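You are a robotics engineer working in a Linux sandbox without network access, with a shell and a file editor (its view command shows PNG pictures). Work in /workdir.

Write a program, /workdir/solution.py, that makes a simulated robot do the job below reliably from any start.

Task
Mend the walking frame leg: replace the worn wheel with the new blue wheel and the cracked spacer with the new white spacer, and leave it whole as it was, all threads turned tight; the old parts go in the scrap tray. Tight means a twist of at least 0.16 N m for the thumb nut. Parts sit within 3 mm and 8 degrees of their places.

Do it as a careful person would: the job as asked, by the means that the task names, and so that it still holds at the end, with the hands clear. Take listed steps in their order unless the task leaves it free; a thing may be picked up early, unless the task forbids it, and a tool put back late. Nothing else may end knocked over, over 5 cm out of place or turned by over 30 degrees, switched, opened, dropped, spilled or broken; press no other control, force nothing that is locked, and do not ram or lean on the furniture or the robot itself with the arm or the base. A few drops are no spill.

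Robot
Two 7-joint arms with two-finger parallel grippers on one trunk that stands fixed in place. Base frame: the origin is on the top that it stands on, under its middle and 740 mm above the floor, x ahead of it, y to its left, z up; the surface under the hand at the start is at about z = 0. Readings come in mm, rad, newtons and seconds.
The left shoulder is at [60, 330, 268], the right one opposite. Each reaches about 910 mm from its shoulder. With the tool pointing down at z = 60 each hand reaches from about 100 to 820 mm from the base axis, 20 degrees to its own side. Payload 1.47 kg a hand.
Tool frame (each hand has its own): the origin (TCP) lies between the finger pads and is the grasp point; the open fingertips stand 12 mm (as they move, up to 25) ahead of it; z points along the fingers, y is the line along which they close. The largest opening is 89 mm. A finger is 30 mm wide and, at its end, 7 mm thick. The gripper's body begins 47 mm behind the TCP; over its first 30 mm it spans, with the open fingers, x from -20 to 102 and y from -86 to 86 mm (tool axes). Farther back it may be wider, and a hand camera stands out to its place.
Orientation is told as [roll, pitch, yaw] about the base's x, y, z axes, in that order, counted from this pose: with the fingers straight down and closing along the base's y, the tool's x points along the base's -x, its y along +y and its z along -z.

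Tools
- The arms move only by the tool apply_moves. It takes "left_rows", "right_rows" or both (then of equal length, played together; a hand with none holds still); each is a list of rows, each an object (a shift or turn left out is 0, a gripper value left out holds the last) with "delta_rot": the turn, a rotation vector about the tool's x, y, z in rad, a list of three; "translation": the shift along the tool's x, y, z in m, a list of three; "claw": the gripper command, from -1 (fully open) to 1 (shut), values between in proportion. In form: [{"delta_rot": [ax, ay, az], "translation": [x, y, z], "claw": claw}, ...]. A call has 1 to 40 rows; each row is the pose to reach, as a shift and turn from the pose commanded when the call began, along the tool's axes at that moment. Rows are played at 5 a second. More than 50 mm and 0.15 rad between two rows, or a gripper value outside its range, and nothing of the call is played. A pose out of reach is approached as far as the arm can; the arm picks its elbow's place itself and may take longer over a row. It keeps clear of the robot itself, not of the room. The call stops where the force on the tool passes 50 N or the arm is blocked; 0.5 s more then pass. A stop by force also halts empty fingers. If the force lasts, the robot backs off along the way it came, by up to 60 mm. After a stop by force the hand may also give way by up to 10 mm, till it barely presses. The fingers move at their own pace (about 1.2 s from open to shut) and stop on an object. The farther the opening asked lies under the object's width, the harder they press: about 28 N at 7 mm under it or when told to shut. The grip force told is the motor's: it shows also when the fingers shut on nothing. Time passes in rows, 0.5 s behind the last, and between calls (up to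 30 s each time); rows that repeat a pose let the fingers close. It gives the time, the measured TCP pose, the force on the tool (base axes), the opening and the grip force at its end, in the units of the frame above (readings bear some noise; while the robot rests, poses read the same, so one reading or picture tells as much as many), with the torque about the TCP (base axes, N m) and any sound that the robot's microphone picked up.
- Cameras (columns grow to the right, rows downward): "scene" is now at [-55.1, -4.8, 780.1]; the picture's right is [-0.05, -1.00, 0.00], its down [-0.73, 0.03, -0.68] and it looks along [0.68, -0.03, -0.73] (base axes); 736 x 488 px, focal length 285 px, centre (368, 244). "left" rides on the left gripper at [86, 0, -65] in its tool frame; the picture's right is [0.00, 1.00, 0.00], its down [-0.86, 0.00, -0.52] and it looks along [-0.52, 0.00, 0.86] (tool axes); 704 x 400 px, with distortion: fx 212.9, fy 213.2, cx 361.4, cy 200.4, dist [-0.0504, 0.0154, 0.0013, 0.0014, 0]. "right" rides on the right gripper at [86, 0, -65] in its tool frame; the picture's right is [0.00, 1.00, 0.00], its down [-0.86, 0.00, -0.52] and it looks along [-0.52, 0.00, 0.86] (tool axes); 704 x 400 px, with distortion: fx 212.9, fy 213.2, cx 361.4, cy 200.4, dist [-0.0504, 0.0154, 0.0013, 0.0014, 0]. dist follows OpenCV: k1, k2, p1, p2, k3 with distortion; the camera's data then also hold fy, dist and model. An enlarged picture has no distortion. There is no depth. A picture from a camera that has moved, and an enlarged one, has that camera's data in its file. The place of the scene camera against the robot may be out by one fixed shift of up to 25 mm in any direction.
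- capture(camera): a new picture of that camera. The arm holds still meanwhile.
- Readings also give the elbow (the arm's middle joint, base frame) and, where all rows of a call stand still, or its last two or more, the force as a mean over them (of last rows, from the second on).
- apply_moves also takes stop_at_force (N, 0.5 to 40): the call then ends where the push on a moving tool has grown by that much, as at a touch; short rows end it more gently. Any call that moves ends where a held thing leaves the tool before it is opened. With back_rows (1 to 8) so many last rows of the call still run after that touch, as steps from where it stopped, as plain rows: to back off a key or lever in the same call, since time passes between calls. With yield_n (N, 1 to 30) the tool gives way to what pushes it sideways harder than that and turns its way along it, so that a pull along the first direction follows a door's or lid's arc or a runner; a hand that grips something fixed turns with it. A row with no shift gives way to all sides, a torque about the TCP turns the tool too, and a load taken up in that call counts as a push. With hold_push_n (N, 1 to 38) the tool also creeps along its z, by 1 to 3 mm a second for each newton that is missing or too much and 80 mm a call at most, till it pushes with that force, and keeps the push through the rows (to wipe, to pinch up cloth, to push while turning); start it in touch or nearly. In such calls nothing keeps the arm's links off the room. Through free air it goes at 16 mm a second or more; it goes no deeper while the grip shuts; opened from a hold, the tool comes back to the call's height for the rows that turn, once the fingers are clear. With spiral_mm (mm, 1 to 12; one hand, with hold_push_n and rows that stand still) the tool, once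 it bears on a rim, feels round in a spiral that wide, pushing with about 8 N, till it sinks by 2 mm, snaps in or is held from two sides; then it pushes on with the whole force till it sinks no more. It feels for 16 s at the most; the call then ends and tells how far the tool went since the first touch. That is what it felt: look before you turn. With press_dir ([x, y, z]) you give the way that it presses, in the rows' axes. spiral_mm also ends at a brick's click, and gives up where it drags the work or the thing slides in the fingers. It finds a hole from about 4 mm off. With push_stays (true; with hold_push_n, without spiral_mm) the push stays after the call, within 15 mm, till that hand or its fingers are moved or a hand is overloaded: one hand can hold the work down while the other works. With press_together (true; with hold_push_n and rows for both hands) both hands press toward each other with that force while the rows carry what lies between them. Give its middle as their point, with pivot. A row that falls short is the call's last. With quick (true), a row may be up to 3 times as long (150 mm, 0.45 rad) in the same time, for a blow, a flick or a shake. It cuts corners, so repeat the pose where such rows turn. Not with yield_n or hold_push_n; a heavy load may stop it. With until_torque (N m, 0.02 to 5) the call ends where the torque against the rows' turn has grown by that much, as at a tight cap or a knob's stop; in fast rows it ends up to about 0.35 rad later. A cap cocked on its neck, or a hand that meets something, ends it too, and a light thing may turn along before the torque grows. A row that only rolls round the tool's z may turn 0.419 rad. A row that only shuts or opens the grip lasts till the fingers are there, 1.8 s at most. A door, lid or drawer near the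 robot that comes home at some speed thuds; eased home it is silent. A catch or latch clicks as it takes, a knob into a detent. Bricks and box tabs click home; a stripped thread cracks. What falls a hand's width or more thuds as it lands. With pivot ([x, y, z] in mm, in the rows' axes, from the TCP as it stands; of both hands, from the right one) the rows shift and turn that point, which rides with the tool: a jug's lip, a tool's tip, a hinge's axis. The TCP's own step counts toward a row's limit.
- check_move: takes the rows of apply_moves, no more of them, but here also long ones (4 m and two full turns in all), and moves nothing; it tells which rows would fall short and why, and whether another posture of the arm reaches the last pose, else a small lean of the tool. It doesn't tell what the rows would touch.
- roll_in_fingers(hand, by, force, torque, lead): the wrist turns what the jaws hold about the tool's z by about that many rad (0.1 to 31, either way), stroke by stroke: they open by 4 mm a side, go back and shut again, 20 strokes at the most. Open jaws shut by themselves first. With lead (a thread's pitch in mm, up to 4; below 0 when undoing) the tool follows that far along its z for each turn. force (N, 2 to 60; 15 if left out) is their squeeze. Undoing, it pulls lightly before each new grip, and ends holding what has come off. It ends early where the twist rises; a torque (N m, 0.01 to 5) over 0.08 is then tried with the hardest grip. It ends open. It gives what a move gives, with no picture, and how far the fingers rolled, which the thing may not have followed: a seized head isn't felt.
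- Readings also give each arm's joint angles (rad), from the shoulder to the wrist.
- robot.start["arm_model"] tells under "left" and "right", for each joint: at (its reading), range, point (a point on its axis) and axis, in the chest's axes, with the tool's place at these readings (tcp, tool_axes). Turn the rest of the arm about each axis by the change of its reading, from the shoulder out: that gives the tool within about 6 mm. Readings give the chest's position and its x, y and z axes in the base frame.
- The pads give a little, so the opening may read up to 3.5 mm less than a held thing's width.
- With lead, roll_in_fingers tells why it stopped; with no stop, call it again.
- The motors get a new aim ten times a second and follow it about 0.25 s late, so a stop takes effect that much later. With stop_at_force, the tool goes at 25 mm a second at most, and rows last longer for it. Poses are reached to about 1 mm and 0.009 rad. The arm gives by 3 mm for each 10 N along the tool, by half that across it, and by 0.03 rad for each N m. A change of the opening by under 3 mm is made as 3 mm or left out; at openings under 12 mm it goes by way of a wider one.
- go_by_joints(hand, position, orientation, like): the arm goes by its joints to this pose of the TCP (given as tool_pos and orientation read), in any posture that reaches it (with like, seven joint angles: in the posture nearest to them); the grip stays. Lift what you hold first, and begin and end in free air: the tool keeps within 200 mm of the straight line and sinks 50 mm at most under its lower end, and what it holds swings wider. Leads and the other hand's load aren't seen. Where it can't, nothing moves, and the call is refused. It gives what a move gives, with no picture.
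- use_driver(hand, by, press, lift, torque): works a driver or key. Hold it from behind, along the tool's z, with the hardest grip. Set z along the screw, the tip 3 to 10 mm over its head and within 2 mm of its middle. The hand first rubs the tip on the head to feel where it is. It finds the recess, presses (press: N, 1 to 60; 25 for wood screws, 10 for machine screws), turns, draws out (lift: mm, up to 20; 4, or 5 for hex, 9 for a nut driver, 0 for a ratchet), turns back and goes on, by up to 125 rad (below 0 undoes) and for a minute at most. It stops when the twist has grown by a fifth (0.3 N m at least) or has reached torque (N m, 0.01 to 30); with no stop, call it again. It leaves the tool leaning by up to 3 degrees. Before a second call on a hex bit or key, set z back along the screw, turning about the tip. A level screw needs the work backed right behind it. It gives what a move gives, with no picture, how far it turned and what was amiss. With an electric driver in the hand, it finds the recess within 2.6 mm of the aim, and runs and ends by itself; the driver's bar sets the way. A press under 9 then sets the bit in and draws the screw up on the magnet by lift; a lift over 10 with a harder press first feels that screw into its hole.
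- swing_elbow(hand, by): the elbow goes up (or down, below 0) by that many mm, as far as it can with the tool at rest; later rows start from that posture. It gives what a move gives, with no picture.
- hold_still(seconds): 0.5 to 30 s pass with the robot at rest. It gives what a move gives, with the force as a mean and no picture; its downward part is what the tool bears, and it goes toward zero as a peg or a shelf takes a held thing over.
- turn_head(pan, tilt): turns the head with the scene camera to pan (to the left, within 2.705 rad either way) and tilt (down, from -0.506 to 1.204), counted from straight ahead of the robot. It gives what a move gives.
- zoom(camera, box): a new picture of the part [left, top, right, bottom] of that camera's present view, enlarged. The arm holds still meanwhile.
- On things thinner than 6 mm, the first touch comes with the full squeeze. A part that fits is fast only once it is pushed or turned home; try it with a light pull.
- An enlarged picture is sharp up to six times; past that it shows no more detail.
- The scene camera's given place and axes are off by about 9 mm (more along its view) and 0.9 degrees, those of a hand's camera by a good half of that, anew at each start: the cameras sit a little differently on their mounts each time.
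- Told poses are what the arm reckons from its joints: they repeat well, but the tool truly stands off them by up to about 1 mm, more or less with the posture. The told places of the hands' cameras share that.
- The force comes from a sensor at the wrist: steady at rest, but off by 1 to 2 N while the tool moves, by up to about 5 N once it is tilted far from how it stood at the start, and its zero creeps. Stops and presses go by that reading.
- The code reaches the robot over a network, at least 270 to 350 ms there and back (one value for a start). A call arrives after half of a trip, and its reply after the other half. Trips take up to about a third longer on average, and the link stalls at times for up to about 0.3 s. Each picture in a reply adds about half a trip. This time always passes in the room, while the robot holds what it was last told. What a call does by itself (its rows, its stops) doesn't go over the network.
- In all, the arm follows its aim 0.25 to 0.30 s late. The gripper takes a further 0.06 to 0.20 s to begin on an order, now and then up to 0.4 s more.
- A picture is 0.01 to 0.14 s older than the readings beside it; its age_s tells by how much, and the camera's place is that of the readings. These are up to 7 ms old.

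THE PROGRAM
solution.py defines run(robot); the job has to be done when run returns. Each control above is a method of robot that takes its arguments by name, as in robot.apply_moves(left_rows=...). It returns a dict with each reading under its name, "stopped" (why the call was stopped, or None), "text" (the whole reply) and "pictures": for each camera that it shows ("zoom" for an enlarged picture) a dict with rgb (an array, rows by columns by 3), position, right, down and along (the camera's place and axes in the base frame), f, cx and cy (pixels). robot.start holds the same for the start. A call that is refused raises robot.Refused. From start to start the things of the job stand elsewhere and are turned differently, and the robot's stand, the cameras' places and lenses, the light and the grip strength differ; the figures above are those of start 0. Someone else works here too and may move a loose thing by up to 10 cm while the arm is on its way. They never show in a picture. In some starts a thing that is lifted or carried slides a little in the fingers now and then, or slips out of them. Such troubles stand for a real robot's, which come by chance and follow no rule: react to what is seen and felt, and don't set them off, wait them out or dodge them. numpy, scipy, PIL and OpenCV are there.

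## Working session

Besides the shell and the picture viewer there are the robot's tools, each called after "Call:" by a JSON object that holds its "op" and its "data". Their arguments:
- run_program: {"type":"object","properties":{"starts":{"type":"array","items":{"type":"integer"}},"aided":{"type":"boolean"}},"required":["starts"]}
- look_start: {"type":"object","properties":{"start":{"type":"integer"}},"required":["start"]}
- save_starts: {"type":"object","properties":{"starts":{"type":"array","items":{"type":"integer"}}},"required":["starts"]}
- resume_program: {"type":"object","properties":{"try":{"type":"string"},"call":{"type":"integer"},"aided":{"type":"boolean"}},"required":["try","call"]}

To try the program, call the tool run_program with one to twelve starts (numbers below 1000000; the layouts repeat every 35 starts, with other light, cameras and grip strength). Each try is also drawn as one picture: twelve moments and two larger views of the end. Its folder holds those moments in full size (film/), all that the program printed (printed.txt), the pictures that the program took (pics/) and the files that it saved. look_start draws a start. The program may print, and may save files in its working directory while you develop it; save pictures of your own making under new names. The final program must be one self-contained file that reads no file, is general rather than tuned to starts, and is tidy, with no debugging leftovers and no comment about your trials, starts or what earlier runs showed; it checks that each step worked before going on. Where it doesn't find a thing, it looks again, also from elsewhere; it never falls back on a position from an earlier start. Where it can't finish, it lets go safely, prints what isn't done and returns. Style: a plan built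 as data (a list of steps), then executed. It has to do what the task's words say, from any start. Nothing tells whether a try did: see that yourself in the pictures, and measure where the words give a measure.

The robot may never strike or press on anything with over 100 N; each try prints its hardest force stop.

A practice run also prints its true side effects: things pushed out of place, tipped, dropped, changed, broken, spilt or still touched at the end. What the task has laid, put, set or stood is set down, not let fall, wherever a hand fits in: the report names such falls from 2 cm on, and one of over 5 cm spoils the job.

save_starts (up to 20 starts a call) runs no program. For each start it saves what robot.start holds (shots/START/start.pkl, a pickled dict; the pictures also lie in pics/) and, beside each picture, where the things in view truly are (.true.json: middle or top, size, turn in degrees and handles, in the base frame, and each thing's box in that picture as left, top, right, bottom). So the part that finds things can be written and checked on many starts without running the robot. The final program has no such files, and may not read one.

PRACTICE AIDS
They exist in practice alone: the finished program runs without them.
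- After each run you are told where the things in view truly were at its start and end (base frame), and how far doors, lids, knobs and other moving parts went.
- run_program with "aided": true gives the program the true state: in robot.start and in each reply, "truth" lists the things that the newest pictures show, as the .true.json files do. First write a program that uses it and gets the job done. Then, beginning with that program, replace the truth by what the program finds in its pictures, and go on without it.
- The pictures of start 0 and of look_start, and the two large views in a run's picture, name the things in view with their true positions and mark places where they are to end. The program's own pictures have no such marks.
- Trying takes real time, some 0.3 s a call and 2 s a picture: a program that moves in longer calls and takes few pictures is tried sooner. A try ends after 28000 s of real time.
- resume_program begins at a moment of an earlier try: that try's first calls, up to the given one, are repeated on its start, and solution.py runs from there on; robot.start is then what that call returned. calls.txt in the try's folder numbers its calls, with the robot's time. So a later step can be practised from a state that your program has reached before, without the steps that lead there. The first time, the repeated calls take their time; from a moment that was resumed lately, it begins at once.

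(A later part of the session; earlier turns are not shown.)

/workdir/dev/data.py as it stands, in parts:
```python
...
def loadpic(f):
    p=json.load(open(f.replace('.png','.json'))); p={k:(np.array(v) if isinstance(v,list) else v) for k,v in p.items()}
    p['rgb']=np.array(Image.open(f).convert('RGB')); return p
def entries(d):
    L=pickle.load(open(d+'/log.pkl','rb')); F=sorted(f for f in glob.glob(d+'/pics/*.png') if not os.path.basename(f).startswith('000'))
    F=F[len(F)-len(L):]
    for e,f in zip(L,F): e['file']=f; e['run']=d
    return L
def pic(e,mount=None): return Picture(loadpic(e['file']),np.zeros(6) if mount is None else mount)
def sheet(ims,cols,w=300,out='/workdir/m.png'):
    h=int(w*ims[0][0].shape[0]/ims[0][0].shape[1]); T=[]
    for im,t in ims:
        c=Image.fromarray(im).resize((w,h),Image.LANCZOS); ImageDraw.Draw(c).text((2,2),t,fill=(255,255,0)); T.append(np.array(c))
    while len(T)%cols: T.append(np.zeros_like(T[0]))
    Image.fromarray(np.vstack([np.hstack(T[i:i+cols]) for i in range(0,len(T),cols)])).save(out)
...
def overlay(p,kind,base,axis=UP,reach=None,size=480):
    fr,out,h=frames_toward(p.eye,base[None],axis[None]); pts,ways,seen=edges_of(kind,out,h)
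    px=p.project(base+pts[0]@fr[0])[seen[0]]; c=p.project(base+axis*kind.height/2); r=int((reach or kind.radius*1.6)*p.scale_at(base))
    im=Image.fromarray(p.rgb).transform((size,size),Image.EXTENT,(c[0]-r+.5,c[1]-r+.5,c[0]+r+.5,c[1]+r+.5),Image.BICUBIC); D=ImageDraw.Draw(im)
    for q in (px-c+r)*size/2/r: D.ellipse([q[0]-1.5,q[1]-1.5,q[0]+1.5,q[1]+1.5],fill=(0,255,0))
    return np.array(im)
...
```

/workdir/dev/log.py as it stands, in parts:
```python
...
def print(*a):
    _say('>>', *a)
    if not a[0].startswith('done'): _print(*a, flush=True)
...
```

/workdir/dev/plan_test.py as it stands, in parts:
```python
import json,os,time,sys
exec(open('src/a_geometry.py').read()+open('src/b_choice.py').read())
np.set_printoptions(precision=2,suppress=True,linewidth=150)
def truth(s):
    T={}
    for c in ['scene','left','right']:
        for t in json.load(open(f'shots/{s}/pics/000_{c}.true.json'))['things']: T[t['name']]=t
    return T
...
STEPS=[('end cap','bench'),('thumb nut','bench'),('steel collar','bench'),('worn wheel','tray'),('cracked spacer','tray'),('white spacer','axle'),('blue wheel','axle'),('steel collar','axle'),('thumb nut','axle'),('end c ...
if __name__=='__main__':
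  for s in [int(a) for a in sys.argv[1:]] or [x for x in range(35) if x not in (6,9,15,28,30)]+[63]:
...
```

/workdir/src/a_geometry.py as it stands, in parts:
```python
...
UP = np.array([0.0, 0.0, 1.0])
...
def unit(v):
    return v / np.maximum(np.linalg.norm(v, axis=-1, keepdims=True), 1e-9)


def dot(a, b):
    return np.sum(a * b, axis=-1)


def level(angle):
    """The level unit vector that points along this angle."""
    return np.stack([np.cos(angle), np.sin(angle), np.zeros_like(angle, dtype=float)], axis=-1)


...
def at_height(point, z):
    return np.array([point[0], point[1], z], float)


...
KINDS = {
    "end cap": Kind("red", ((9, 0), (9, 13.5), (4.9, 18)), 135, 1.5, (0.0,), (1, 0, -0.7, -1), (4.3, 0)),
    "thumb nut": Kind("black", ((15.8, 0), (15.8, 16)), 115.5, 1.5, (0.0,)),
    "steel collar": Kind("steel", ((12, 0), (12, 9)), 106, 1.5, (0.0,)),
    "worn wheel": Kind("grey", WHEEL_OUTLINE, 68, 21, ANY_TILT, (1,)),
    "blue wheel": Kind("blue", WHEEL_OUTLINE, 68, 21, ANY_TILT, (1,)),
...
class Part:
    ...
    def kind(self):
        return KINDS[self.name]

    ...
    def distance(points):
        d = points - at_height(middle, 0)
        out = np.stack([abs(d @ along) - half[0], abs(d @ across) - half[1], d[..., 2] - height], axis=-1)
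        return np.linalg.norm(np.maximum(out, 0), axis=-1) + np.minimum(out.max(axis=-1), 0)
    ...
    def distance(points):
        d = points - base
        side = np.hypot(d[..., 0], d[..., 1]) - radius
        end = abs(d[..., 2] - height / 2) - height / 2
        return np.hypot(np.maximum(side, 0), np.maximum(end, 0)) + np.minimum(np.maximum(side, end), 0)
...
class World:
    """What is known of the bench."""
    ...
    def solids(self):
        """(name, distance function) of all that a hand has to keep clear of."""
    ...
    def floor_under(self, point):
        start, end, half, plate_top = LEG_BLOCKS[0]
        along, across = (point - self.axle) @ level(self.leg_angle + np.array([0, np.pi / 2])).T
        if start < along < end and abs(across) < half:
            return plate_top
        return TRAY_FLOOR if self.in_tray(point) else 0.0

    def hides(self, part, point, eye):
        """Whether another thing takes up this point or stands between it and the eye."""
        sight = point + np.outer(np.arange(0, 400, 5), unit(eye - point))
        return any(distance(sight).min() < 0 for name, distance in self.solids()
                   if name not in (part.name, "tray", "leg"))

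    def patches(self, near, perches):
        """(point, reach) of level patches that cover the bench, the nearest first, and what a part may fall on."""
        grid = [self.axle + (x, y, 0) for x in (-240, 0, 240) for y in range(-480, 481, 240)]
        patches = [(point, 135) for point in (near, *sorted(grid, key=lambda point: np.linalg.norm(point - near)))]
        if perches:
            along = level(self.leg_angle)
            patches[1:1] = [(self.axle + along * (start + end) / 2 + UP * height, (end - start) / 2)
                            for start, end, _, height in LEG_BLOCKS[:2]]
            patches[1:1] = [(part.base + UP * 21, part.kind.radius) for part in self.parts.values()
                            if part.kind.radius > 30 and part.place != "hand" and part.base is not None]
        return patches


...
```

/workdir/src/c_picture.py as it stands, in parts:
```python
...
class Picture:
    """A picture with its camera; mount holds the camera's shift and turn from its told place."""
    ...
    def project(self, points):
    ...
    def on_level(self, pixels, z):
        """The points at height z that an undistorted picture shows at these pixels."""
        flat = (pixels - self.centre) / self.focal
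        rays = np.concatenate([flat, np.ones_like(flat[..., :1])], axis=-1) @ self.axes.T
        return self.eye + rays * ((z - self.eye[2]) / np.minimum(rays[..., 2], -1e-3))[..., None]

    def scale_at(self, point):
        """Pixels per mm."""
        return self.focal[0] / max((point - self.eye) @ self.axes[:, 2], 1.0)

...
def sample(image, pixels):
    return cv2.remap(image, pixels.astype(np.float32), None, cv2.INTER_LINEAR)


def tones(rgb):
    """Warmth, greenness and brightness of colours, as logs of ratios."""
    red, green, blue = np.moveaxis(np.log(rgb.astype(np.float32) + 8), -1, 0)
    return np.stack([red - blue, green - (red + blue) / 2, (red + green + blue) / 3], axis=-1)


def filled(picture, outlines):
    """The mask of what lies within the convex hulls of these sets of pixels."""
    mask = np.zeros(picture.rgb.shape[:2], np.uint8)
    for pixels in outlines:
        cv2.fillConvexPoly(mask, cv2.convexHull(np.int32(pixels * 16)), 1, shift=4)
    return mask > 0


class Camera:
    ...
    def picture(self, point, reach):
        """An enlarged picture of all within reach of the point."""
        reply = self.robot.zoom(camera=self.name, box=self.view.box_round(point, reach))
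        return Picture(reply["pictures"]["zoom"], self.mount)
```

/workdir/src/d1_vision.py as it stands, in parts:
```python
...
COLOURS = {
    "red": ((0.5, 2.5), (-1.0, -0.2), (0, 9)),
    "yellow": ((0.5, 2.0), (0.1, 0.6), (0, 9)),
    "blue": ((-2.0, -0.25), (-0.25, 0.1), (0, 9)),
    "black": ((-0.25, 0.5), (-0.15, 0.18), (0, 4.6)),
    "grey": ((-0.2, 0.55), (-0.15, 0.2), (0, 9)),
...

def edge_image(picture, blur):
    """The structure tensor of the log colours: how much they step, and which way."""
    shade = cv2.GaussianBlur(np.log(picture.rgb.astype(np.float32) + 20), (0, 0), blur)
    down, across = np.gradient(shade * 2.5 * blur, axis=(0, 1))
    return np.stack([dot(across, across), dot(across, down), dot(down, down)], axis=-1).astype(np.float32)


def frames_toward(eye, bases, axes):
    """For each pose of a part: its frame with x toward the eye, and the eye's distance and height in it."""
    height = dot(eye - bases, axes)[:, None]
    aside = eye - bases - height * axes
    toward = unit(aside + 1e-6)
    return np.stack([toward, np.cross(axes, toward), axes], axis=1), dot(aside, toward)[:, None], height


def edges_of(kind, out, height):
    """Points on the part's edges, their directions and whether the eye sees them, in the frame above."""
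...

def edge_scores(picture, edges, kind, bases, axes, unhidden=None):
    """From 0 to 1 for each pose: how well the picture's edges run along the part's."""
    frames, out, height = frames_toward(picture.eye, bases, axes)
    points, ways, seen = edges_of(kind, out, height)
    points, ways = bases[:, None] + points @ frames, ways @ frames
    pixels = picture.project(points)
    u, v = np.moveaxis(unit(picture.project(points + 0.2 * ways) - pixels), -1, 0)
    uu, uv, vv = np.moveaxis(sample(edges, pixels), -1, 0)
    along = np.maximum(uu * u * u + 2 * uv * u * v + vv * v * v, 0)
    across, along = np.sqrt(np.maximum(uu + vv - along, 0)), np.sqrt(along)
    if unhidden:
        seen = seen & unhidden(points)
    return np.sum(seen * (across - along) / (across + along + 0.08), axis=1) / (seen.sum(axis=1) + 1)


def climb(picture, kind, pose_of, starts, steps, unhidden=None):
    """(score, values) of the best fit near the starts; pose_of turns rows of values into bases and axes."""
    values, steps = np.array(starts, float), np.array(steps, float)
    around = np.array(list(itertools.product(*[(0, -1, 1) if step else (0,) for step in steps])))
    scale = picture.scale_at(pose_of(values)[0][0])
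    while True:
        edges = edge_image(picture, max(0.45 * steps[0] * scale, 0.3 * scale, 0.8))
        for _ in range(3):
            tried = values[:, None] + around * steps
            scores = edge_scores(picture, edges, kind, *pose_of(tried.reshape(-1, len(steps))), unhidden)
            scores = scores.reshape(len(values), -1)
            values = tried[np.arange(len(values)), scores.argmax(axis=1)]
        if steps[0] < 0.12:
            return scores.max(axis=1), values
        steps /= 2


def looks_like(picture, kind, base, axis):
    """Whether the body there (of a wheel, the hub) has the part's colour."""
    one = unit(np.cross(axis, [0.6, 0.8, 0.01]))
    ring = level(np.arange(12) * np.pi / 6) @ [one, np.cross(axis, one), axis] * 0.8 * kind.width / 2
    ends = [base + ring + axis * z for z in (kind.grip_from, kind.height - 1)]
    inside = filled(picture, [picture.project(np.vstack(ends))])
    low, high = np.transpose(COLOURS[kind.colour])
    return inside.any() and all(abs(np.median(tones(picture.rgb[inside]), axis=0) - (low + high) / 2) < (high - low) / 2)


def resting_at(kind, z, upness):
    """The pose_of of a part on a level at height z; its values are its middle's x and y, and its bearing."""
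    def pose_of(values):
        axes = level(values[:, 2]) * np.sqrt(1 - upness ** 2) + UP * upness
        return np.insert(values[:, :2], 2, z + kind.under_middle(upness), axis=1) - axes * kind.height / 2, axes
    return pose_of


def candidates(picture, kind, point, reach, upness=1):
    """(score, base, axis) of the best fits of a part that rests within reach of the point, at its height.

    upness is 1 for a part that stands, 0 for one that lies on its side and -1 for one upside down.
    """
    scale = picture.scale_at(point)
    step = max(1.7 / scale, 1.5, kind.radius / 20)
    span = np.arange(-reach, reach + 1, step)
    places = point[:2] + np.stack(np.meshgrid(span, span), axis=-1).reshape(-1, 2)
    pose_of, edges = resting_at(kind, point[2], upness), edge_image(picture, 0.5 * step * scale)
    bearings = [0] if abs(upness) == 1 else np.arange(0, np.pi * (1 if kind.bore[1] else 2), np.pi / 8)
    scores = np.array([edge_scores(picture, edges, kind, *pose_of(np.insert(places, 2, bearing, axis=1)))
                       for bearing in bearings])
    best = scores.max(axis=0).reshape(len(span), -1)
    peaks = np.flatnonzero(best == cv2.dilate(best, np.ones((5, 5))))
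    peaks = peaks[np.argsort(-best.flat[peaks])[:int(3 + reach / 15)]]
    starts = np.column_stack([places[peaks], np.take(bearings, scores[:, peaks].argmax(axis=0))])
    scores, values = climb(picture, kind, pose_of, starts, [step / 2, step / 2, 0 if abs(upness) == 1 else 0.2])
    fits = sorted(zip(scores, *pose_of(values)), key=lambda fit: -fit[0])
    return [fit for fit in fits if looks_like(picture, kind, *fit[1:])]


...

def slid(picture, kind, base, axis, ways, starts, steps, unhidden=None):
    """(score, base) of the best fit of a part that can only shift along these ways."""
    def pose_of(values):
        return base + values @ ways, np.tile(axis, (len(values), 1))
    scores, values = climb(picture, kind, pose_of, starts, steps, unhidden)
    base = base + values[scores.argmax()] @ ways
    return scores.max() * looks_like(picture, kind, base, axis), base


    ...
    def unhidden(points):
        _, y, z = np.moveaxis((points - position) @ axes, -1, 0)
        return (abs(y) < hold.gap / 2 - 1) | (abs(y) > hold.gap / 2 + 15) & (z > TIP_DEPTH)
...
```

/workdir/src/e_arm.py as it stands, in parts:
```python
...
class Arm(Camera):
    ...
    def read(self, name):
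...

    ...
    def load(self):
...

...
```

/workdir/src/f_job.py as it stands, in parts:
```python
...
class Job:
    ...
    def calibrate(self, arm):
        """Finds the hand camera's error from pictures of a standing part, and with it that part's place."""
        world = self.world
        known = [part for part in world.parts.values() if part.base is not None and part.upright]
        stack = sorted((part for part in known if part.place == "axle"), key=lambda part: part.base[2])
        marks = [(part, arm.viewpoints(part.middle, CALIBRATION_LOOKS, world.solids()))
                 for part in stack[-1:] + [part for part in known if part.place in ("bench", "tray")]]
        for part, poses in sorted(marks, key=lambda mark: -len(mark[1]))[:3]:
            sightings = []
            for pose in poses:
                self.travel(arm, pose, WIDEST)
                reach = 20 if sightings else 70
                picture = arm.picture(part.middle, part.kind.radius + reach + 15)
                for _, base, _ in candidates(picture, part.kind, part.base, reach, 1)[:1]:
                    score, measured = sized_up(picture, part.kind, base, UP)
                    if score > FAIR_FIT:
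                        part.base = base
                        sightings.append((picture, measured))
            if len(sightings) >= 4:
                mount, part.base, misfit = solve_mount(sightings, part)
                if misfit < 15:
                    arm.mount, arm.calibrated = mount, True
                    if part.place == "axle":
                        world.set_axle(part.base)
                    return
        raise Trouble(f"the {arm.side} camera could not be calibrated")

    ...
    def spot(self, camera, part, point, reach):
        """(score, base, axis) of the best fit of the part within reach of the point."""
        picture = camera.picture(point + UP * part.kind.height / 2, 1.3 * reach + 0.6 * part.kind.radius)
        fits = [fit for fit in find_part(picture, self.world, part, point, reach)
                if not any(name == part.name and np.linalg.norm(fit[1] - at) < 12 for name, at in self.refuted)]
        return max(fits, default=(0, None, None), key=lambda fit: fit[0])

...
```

View /workdir/m.png

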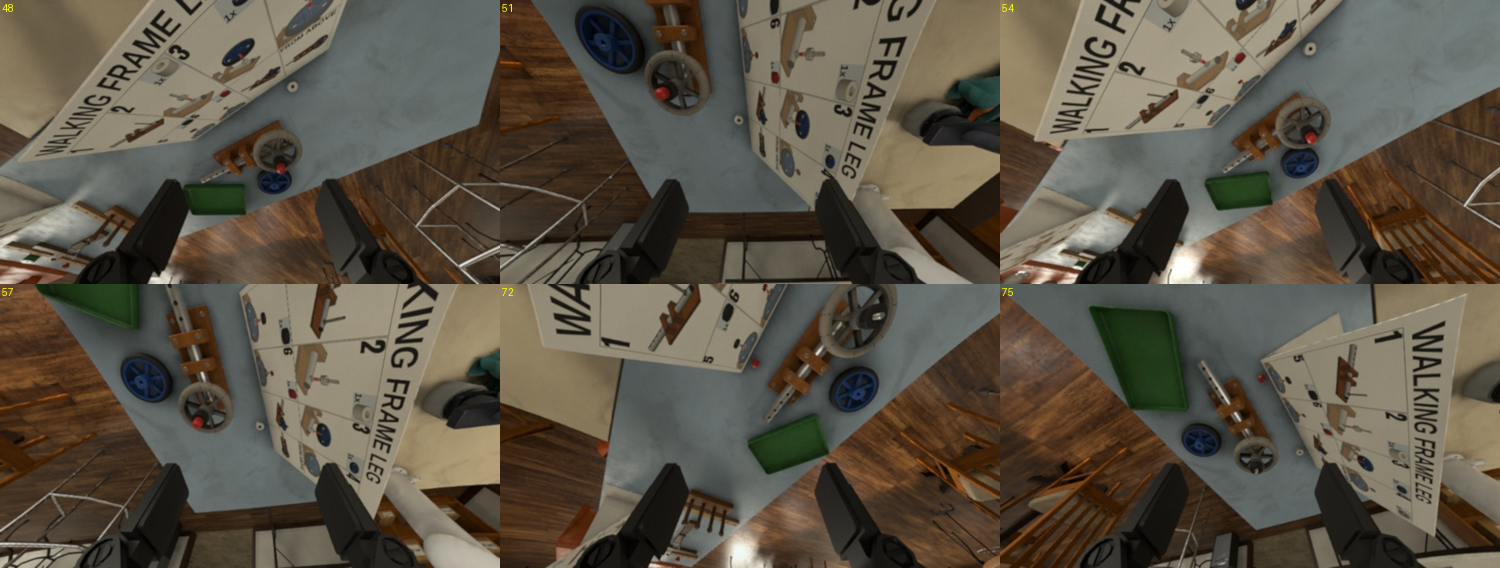

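```bash
cd /workdir && cat > dev/cases.py <<'EOF'
exec(open('/workdir/dev/data.py').read())
def world_of(e):
    w=World(); vars(w).update(pickle.loads(e['world']))
    for k,(pl,b,a) in e['parts'].items(): p=w.parts[k]; p.place,p.base,p.axis=pl,b,a
    return w
def drop_cases():
    out=[]
    for d in sorted(glob.glob('/workdir/runs/026_start*')):
        for e in entries(d):
            if e['why'][1]=='_drop':
                lost=[n for n,(pl,b,a) in e['parts'].items() if pl=='bench']
                name=[n for n in ('white spacer','end cap','thumb nut','steel collar') if e['parts'][n][0]=='bench'][-1]
                t=e['truth'].get(name)
                if t and t['centre'][2]>0: out.append((e,name,t))
    return out
EOF
cat > t.py <<'EOF'
exec(open('dev/cases.py').read())
C=drop_cases(); print(len(C))
ims=[]; seen={}
for e,name,t in C:
    p=pic(e,e['mount']); q=np.array(t['centre'],float); px=p.project(q); r=int(34*p.scale_at(q))
    k=(e['run'],name); seen[k]=seen.get(k,0)+1
    if p.scale_at(q)>2.5 and seen[k]<90:
        seen[k]=99
        im=Image.fromarray(p.rgb).transform((300,300),Image.EXTENT,(px[0]-r,px[1]-r,px[0]+r,px[1]+r),Image.BICUBIC)
        ims.append((np.array(im),f"{e['run'].split('start')[1]} {e['n']} {t['tilt']}"))
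sheet(ims,8,200)
EOF
python3 t.py
```

```text
196
```

View /workdir/m.png

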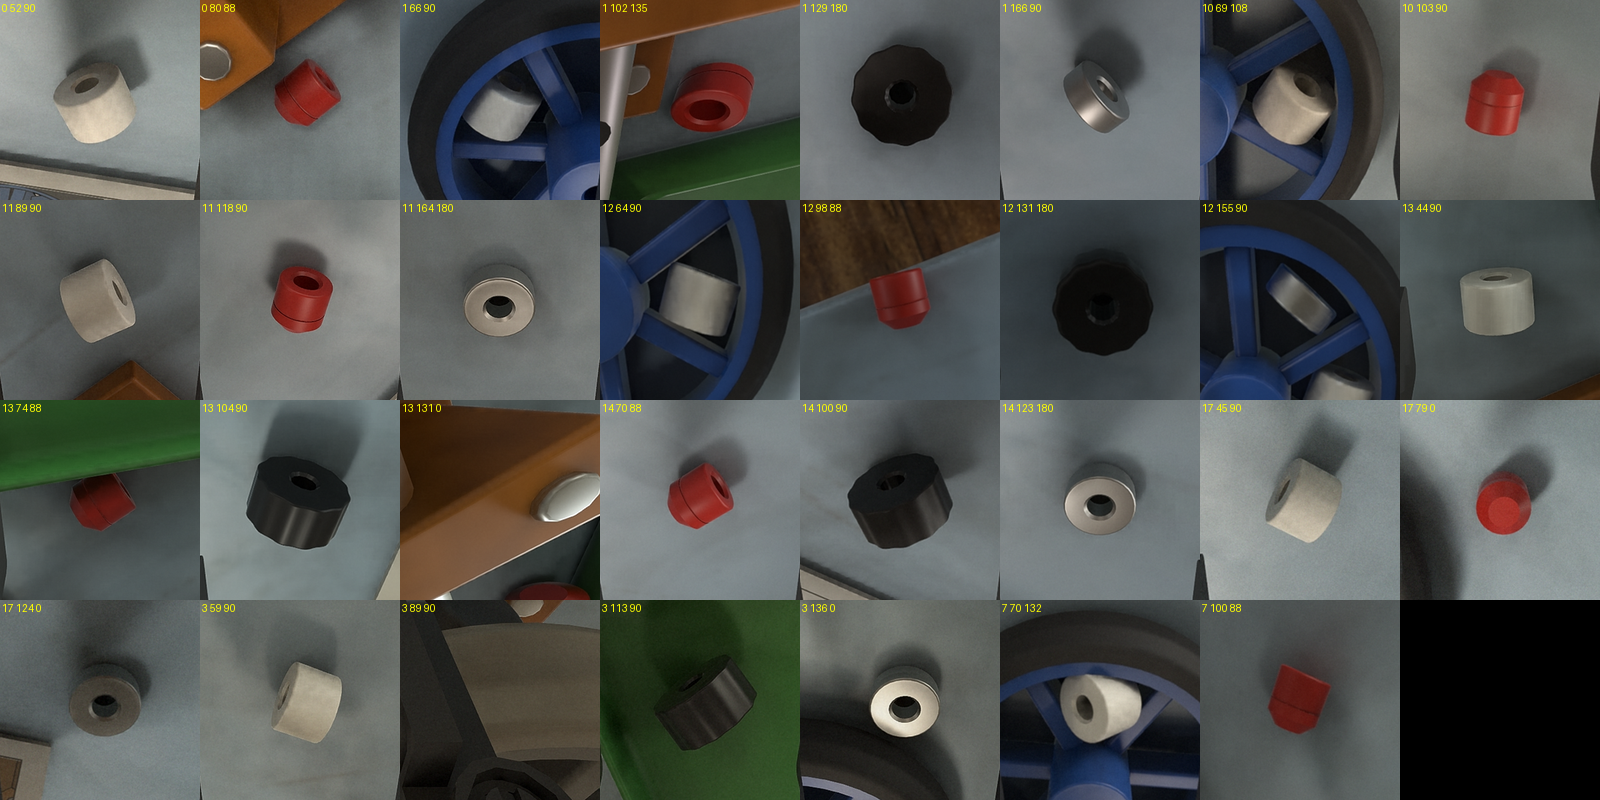

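```bash
cd /workdir && python3 - <<'EOF'
p='src/d1_vision.py'; s=open(p).read()
old=s[s.index("def edge_image("):s.index("def frames_toward(")]
new='''def coloured(kind, tone):
    low, high = np.transpose(COLOURS[kind.colour])
    return ((tone > low) & (tone < high)).all(axis=-1)


def edge_image(picture, blur):
    """The structure tensor of the log colours: how much they step, and which way."""
    shade = cv2.GaussianBlur(np.log(picture.rgb.astype(np.float32) + 20), (0, 0), blur)
    down, across = np.gradient(shade * 2.5 * blur, axis=(0, 1))
    return np.stack([dot(across, across), dot(across, down), dot(down, down)], axis=-1).astype(np.float32)


'''
s=s.replace(old,new)
old=s[s.index("def edge_scores("):s.index("def climb(")]
new='''def edge_scores(picture, edges, kind, bases, axes, unhidden=None):
    """From 0 to 1 for each pose: how well the picture's edges run along the part's, in every direction."""
    frames, out, height = frames_toward(picture.eye, bases, axes)
    points, ways, seen = edges_of(kind, out, height)
    points, ways = bases[:, None] + points @ frames, ways @ frames
    pixels = picture.project(points)
    runs = picture.project(points + 0.2 * ways) - pixels
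    u, v = np.moveaxis(unit(runs), -1, 0)
    uu, uv, vv = np.moveaxis(sample(edges, pixels), -1, 0)
    along = np.maximum(uu * u * u + 2 * uv * u * v + vv * v * v, 0)
    across, along = np.sqrt(np.maximum(uu + vv - along, 0)), np.sqrt(along)
    if unhidden:
        seen = seen & unhidden(points)
    weights = np.square(np.square(np.stack([u, v, (u + v) * 0.707, (u - v) * 0.707])))
    weights *= seen * np.hypot(*np.moveaxis(runs, -1, 0))
    scores = dot(weights, (across - along) / (across + along + 0.08)) / (weights.sum(axis=-1) + 1e-6)
    return (scores.mean(axis=0) + scores.min(axis=0)) / 2


'''
s=s.replace(old,new)
s=s.replace('''    low, high = np.transpose(COLOURS[kind.colour])
    return inside.any() and all(abs(np.median(tones(picture.rgb[inside]), axis=0) - (low + high) / 2) < (high - low) / 2)
''','''    return inside.any() and coloured(kind, np.median(tones(picture.rgb[inside]), axis=0))
''')
old=s[s.index("def candidates("):s.index("def slid(")]
new='''def likely_places(picture, edges, kind, point, reach, step):
    """The places within reach of the point at which the picture has edges and the part's colour."""
    span = np.arange(-reach, reach + 1, step)
    places = point + np.stack(np.meshgrid(span, span, 0), axis=-1)[:, :, 0]
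    pixels = picture.project(places + UP * (kind.grip_from + kind.height) / 2)
    window = (int(kind.width * picture.scale_at(point)) + 1,) * 2
    colour = cv2.blur(coloured(kind, tones(picture.rgb)).astype(np.float32), window)
    busy = cv2.blur((edges[..., 0] + edges[..., 2] > 0.1 ** 2).astype(np.float32), window)
    return places[(sample(colour, pixels) > 0.3) & (sample(busy, pixels) > 0.08)]


def candidates(picture, kind, point, reach, rests, free=None):
    """(score, base, axis) of the fits of a part that rests within reach of the point, at its height, best first."""
    scale = picture.scale_at(point)
    step = max(1.7 / scale, 1.5, kind.radius / 20)
    edges = edge_image(picture, 0.5 * step * scale)
    places, fits = likely_places(picture, edges, kind, point, reach, step), []
    if free and len(places):
        places = places[free(places)]
    for upness in rests if len(places) else ():
        pose_of, leans = resting_at(kind, point[2], upness), abs(upness) < 1
        bearings = np.arange(0, np.pi * (1 if kind.bore[1] else 2), np.pi / 8) if leans else np.zeros(1)
        scores = np.array([edge_scores(picture, edges, kind, *pose_of(np.insert(places[:, :2], 2, bearing, axis=1)))
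                           for bearing in bearings])
        bearings, scores, starts = bearings[scores.argmax(axis=0)], scores.max(axis=0), []
        while len(starts) < 3 + reach / 20 and scores.max() > 0:
            best = scores.argmax()
            starts.append([*places[best, :2], bearings[best]])
            scores[np.linalg.norm(places - places[best], axis=1) < 3 * step] = 0
        if starts:
            scores, values = climb(picture, kind, pose_of, starts, [step / 2, step / 2, 0.2 * leans])
            fits += [fit for fit in zip(scores, *pose_of(values)) if looks_like(picture, kind, *fit[1:])]
    return sorted(fits, key=lambda fit: -fit[0])


def find_part(picture, world, part, point, reach):
    """The fits of the part near the point, however it rests, at places where it could be seen."""
    def free(places):
        return ~world.hides(part, places + UP * part.kind.height, picture.eye)
    return candidates(picture, part.kind, point, reach, part.kind.rests, free)


'''
s=s.replace(old,new)
open(p,'w').write(s)

p='src/a_geometry.py'; s=open(p).read()
old=s[s.index("    def hides(self"):s.index("    def patches(self")]
new='''    def hides(self, part, points, eye):
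        """For each point: whether another thing takes it up or stands between it and the eye."""
        sights = points[:, None] + unit(eye - points)[:, None] * np.geomspace(4, 350, 16)[:, None]
        return np.any([distance(sights).min(axis=1) < 0 for name, distance in self.solids()
                       if name not in (part.name, "tray", "leg")], axis=0)

'''
s=s.replace(old,new); open(p,'w').write(s)
p='src/f_job.py'; s=open(p).read()
s=s.replace("candidates(picture, part.kind, part.base, reach, 1)[:1]","candidates(picture, part.kind, part.base, reach, [1])[:1]"); open(p,'w').write(s)
EOF
cat > dev/eval1.py <<'EOF'
exec(open('/workdir/dev/cases.py').read())
import time,sys
from multiprocessing import Pool
def feats(p,kind,base,axis):
    sc=p.scale_at(base); F={}
    for nm,b,sm in (('s',0.3,0),('sm',0.3,0.4),('b6',0.6,0)):
        E=edge_image(p,max(b*sc,0.8))
        if sm: E=cv2.GaussianBlur(E,(0,0),sm*sc)
        F[nm]=float(edge_scores(p,E,kind,base[None],axis[None])[0])
    E=edge_image(p,max(0.4*sc,0.8)); mag=np.sqrt(E[...,0]+E[...,2])
    one=unit(np.cross(axis,[0.6,0.8,0.01])); ring=level(np.arange(16)*np.pi/8)@[one,np.cross(axis,one),axis]
    def mask(g): return filled(p,[p.project(np.vstack([base+ring*(kind.radius+g)+axis*z for z in (-g,kind.height+g)]))])
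    m=mask(6)&~mask(2)
    F['clut']=float(np.mean(mag[m]/(mag[m]+0.08))) if m.any() else 1
    T=tones(p.rgb); i=mask(-1)
    F['tone']=np.median(T[i],axis=0) if i.any() else np.zeros(3); F['around']=np.median(T[m],axis=0) if m.any() else np.zeros(3)
    return F
def one(c):
    e,name,t,point,reach=c
    p=pic(e,e.get('mount',e['head'])); w=world_of(e); part=w.parts[name]; t0=time.time()
    fits=find_part(p,w,part,point,reach); dt=time.time()-t0; out=[]
    for s,b,a in fits[:8]:
        mid=b+a*part.kind.height/2
        d=np.linalg.norm(mid-t['centre']) if t else 999
        tilt=np.degrees(np.arccos(a[2]))
        out.append(dict(feats(p,part.kind,b,a),d=d,tilt=tilt,mid=mid,base=b,axis=a))
    return dict(run=e['run'],n=e['n'],file=e['file'],name=name,t=t,reach=reach,point=point,dt=dt,fits=out,scale=p.scale_at(point),mount=e.get('mount',e['head']))
def cases():
    C=[]
    for e,name,t in drop_cases():
        p=pic(e,e['mount']); q=np.array(t['centre'],float); w=world_of(e)
        far=p.scale_at(q)<2.2
        z=w.floor_under(q)
        C.append((e,name,t,at_height(p.on_level(p.size/2,0) if far else q+[4,-3,0],z),135 if far else 20))
    for d in sorted(glob.glob('/workdir/runs/025_start*')):
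        lines={int(l.split('#')[1].split()[0]):l for l in open(d+'/log.txt') if 'find_part' in l}
        c=0
        for e in entries(d):
            if e['n'] in lines and e['why'][1]=='spot' and c<22:
                l=lines[e['n']]; pt=np.array(l.split('[')[1].split(']')[0].split(),float); reach=float(l.split(']')[1].split()[0]); c+=1
                for name in ('steel collar','white spacer') if c%2 else ('steel collar','thumb nut'):
                    C.append((e,name,e['truth'].get(name),pt,reach))
    return C
if __name__=='__main__':
    C=cases(); print(len(C))
    with Pool(2) as P: R=P.map(one,C,4)
    pickle.dump(R,open('/workdir/dev/eval1.pkl','wb'))
    print('mean dt',np.mean([r['dt'] for r in R]),max(r['dt'] for r in R))
EOF
export OMP_NUM_THREADS=1 OPENBLAS_NUM_THREADS=1; time python3 dev/eval1.py
```

```text
370
mean dt 0.6651736800735061 2.557098388671875
real	3m53.320s
user	7m6.979s
sys	0m29.995s
```

```bash
cd /workdir && cat > dev/show1.py <<'EOF'
exec(open('/workdir/dev/cases.py').read())
R=pickle.load(open('dev/eval1.pkl','rb'))
def right(f,t): 
    tt=t['tilt']; return f['d']<7 and min(abs(f['tilt']-tt),abs(180-f['tilt']-tt) if t['name']!='end cap' else 999)<25
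S={'s':lambda f:f['s'],'sm':lambda f:f['sm'],'b6':lambda f:f['b6'],'s-cl':lambda f:f['s']-0.5*f['clut'],'sm-cl':lambda f:f['sm']-0.5*f['clut'],'b6-cl':lambda f:f['b6']-0.5*f['clut']}
for name in ('end cap','thumb nut','white spacer','steel collar'):
  for k,fn in S.items():
    row=[]
    for far in (0,1):
        T=[];F=[];W=[];miss=0
        for r in R:
            if r['name']!=name or (r['reach']>20)!=far: continue
            t=r['t']; inside=t and abs(np.array(t['centre'][:2])-r['point'][:2]).max()<r['reach']-3 and abs(r['point'][2]-t['centre'][2])<17
            tr=[fn(f) for f in r['fits'] if t and right(f,t)]
            if inside:
                if tr: T.append(max(tr)); W.append(max(tr)-max([fn(f) for f in r['fits'] if not right(f,t) and f['d']<20],default=-1))
                else: miss+=1
            F.append(max([fn(f) for f in r['fits'] if f['d']>20],default=-1))
        row.append(f"n{len(T)} miss{miss} true{np.percentile(T,[0,10,25,50])} false{np.percentile(F,[75,90,100])} wrongrest{sum(w<0 for w in W)}")
    print(name[:6],k.ljust(5),' | '.join(row))
EOF
python3 dev/show1.py
```

```text
end ca s     n28 miss2 true[0.22 0.51 0.57 0.6 ] false[-1. -1. -1.] wrongrest0 | n21 miss2 true[0.35 0.39 0.43 0.48] false[-1. -1. -1.] wrongrest5
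end ca sm    n28 miss2 true[0.2  0.46 0.5  0.54] false[-1. -1. -1.] wrongrest0 | n21 miss2 true[0.34 0.37 0.42 0.47] false[-1. -1. -1.] wrongrest4
end ca b6    n28 miss2 true[0.22 0.49 0.56 0.6 ] false[-1. -1. -1.] wrongrest0 | n21 miss2 true[0.35 0.39 0.43 0.48] false[-1. -1. -1.] wrongrest5
end ca s-cl  n28 miss2 true[-0.02  0.32  0.39  0.45] false[-1. -1. -1.] wrongrest0 | n21 miss2 true[0.09 0.14 0.19 0.23] false[-1. -1. -1.] wrongrest3
end ca sm-cl n28 miss2 true[-0.05  0.25  0.33  0.37] false[-1. -1. -1.] wrongrest1 | n21 miss2 true[0.08 0.12 0.18 0.22] false[-1. -1. -1.] wrongrest3
end ca b6-cl n28 miss2 true[-0.01  0.3   0.37  0.43] false[-1. -1. -1.] wrongrest0 | n21 miss2 true[0.09 0.14 0.19 0.23] false[-1. -1. -1.] wrongrest3
thumb  s     n18 miss0 true[0.43 0.51 0.53 0.57] false[-1.   -0.63  0.26] wrongrest0 | n10 miss0 true[0.47 0.5  0.64 0.65] false[0.34 0.42 0.48] wrongrest0
thumb  sm    n18 miss0 true[0.37 0.45 0.51 0.55] false[-1.   -0.64  0.21] wrongrest0 | n10 miss0 true[0.46 0.47 0.62 0.64] false[0.32 0.41 0.48] wrongrest0
thumb  b6    n18 miss0 true[0.43 0.51 0.59 0.61] false[-1.   -0.63  0.29] wrongrest0 | n10 miss0 true[0.47 0.5  0.64 0.65] false[0.34 0.42 0.48] wrongrest0
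thumb  s-cl  n18 miss0 true[0.22 0.31 0.37 0.43] false[-1.   -0.69  0.03] wrongrest0 | n10 miss0 true[0.25 0.27 0.41 0.44] false[0.06 0.13 0.21] wrongrest0
thumb  sm-cl n18 miss0 true[0.16 0.25 0.36 0.39] false[-1.   -0.71  0.03] wrongrest0 | n10 miss0 true[0.23 0.24 0.41 0.42] false[0.05 0.11 0.19] wrongrest0
thumb  b6-cl n18 miss0 true[0.21 0.33 0.42 0.47] false[-1.   -0.69  0.1 ] wrongrest0 | n10 miss0 true[0.25 0.27 0.41 0.44] false[0.06 0.14 0.21] wrongrest0
white  s     n15 miss12 true[0.15 0.29 0.45 0.52] false[0.06 0.2  0.23] wrongrest1 | n22 miss6 true[0.22 0.49 0.5  0.6 ] false[0.35 0.4  0.5 ] wrongrest1
white  sm    n15 miss12 true[0.13 0.24 0.44 0.49] false[0.01 0.14 0.17] wrongrest1 | n22 miss6 true[0.22 0.47 0.49 0.6 ] false[0.33 0.39 0.48] wrongrest1
white  b6    n15 miss12 true[0.15 0.3  0.5  0.55] false[0.   0.18 0.3 ] wrongrest1 | n22 miss6 true[0.22 0.49 0.5  0.6 ] false[0.35 0.4  0.5 ] wrongrest1
white  s-cl  n15 miss12 true[-0.01  0.14  0.3   0.38] false[-0.13  0.    0.08] wrongrest1 | n22 miss6 true[-0.01  0.28  0.31  0.4 ] false[0.09 0.12 0.22] wrongrest0
white  sm-cl n15 miss12 true[-0.03  0.09  0.28  0.35] false[-0.18 -0.06  0.01] wrongrest1 | n22 miss6 true[-0.02  0.27  0.29  0.4 ] false[0.07 0.11 0.22] wrongrest0
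white  b6-cl n15 miss12 true[-0.02  0.15  0.35  0.41] false[-0.2  -0.01  0.15] wrongrest1 | n22 miss6 true[-0.01  0.28  0.31  0.4 ] false[0.09 0.12 0.22] wrongrest0
steel  s     n21 miss5 true[0.07 0.45 0.48 0.51] false[0.07 0.14 0.26] wrongrest1 | n12 miss3 true[0.34 0.37 0.38 0.5 ] false[0.42 0.63 0.75] wrongrest0
steel  sm    n21 miss5 true[0.06 0.4  0.44 0.49] false[0.02 0.1  0.23] wrongrest0 | n12 miss3 true[0.32 0.36 0.37 0.48] false[0.42 0.62 0.72] wrongrest0
steel  b6    n21 miss5 true[0.1  0.39 0.49 0.52] false[0.03 0.13 0.28] wrongrest0 | n12 miss3 true[0.34 0.37 0.38 0.5 ] false[0.43 0.63 0.75] wrongrest0
steel  s-cl  n21 miss5 true[-0.07  0.24  0.3   0.36] false[-0.1  -0.05  0.08] wrongrest0 | n12 miss3 true[0.13 0.13 0.17 0.26] false[0.14 0.42 0.48] wrongrest0
steel  sm-cl n21 miss5 true[-0.08  0.23  0.27  0.31] false[-0.15 -0.09  0.05] wrongrest0 | n12 miss3 true[0.11 0.13 0.16 0.26] false[0.12 0.41 0.46] wrongrest0
steel  b6-cl n21 miss5 true[-0.05  0.24  0.3   0.35] false[-0.14 -0.06  0.11] wrongrest0 | n12 miss3 true[0.13 0.13 0.17 0.26] false[0.15 0.42 0.48] wrongrest0
```

```bash
cd /workdir && cat > dev/show2.py <<'EOF'
exec(open('/workdir/dev/cases.py').read())
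import sys
R=pickle.load(open('dev/eval1.pkl','rb'))
def right(f,t): 
    tt=t['tilt']; return f['d']<7 and min(abs(f['tilt']-tt),abs(180-f['tilt']-tt) if t['name']!='end cap' else 999)<25
ims=[]
def add(r,f,tag):
    p=Picture(loadpic(r['file']),r['mount'])
    ims.append((overlay(p,KINDS[r['name']],f['base'],f['axis'],30,300),f"{tag} {r['run'].split('/')[-1][2:].replace('_start',':')} #{r['n']} {r['name'][:5]} {f['s']:.2f} c{f['clut']:.2f} z{r['point'][2]:.0f}"))
F=sorted(((f['s'],i,j) for i,r in enumerate(R) for j,f in enumerate(r['fits'][:2]) if f['d']>20),reverse=True)
seen=set()
for s,i,j in F:
    r=R[i]; f=r['fits'][j]; k=(r['run'],r['name'],tuple((f['mid']/15).round()))
    if k in seen: continue
    seen.add(k); add(r,f,'F')
    if len(ims)==24: break
for r in R:
    t=r['t']
    if t and r['fits'] and r['fits'][0]['d']<20 and (not right(r['fits'][0],t) or r['fits'][0]['s']<0.42) and len(ims)<48: add(r,r['fits'][0],'T')
sheet(ims,8,230)
EOF
python3 dev/show2.py
```

```text
(no output)
```

View /workdir/m.png

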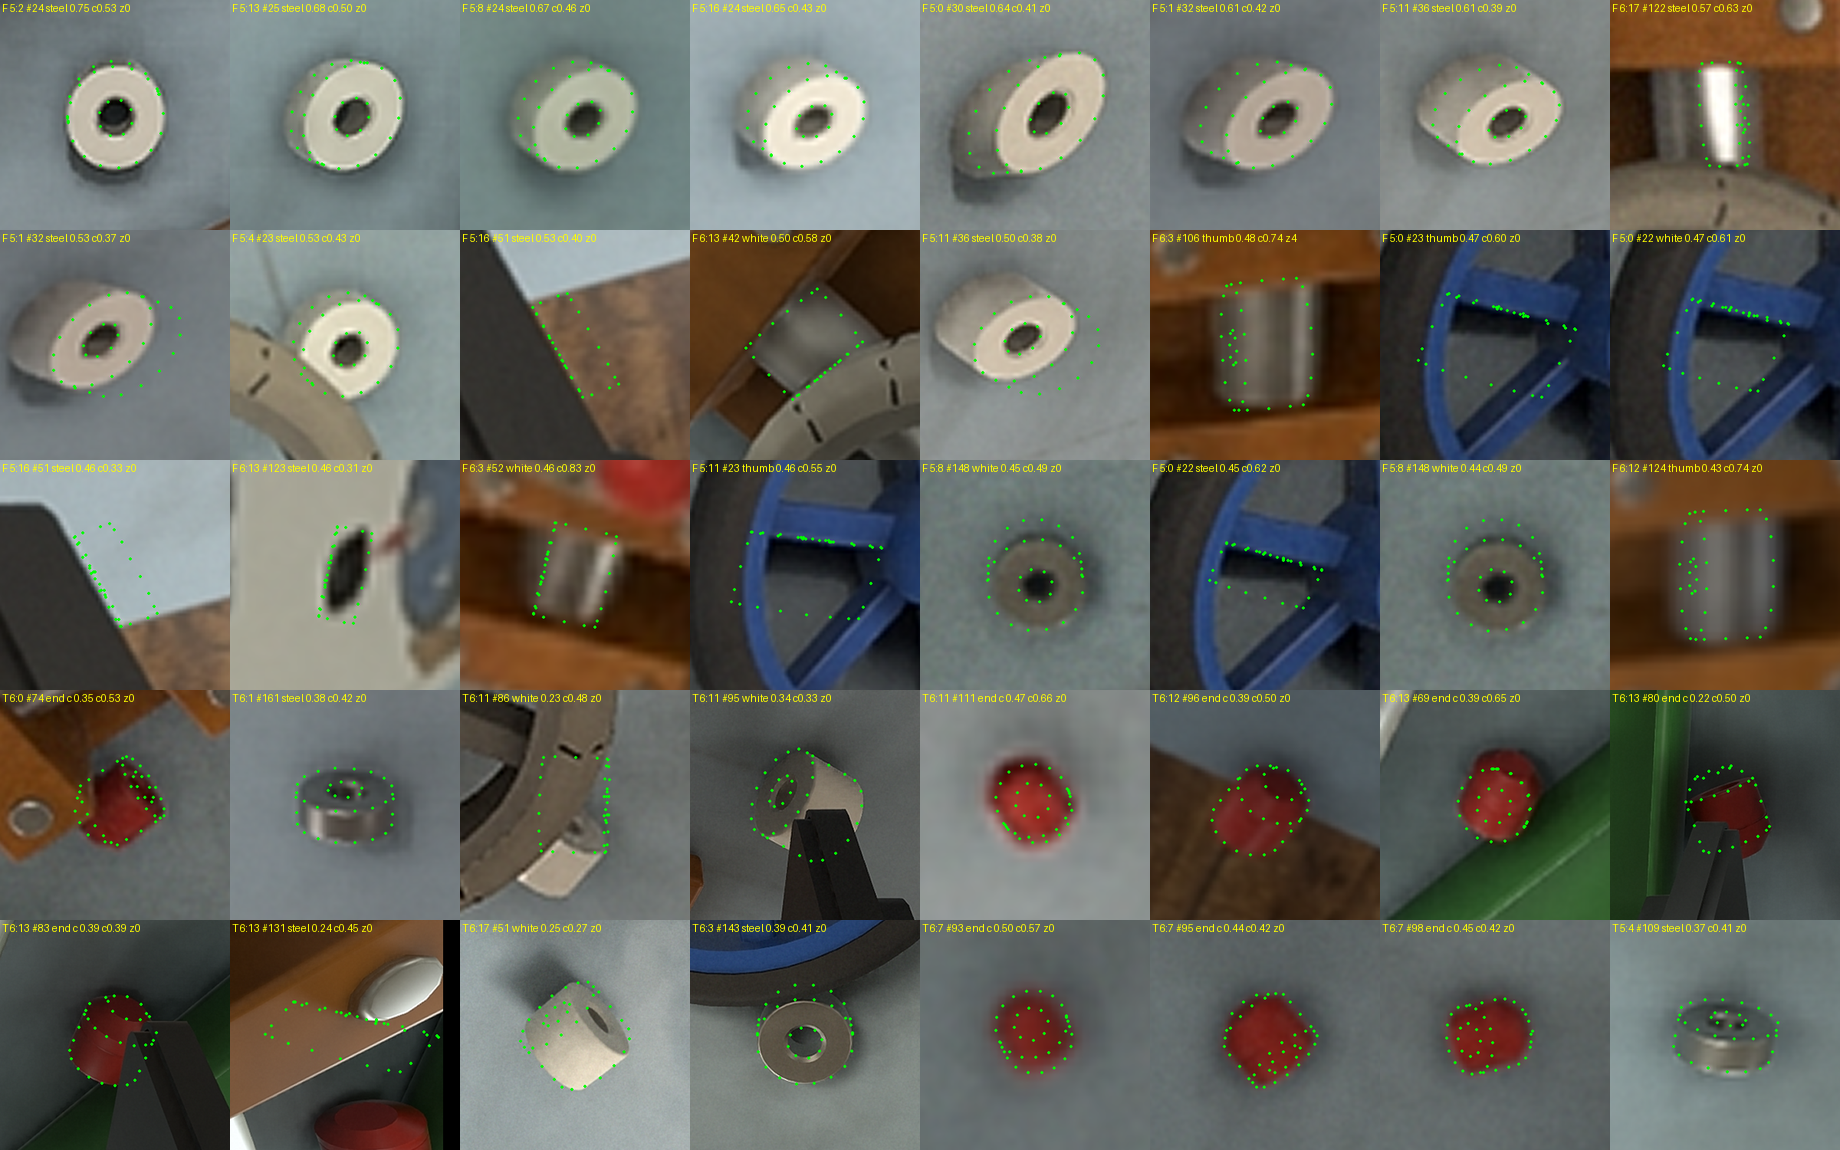

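```bash
cd /workdir; ls shots | tr '\n' ' '; ls -d runs/*start6 runs/*start15 runs/*start9 runs/*start41 runs/*start50 runs/*start76 runs/*start79 runs/*start85 runs/*start44 2>/dev/null; cat > t.py <<'EOF'
exec(open('dev/data.py').read())
ims=[]
for s in (6,41,76,15,50,85,9,44,79):
    f=f'shots/{s}/pics/000_scene.png'
    if not os.path.exists(f): print(s,'no'); continue
    im=np.array(Image.open(f).convert('RGB'))
    ims.append((im[130:400,170:600],str(s)))
    T=json.load(open(f.replace('.png','.true.json')))
    T=T if isinstance(T,list) else T.get('things',T)
    print(s,[(t['name'],t.get('centre'),t.get('yaw'),t.get('tilt')) for t in T if t['name'] in ('leaflet','end cap')])
sheet(ims,3,620)
EOF
python3 t.py
```

```text
0 1 10 11 12 13 14 15 16 17 18 19 2 20 21 22 23 24 25 26 27 29 3 30 31 32 33 34 35 36 37 38 39 4 40 41 42 43 44 45 5 50 6 63 7 76 79 8 85 9 runs/004_start6
runs/005_start6
runs/022_start6
runs/022_start9
6 [('leaflet', [414.0, 13.0, 123.0], 22.0, 99)]
41 [('leaflet', [414.0, 13.0, 123.0], 22.0, 99)]
76 [('leaflet', [414.0, 13.0, 123.0], 22.0, 99)]
15 [('leaflet', [496.0, -191.0, 101.0], -166.0, 88)]
50 [('leaflet', [496.0, -191.0, 101.0], -166.0, 88)]
85 [('leaflet', [496.0, -191.0, 101.0], -166.0, 88)]
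9 [('end cap', [590.0, 90.0, 144.0], 90.0, 0)]
44 [('end cap', [590.0, 90.0, 144.0], 90.0, 0)]
79 [('end cap', [590.0, 90.0, 144.0], 90.0, 0)]
```

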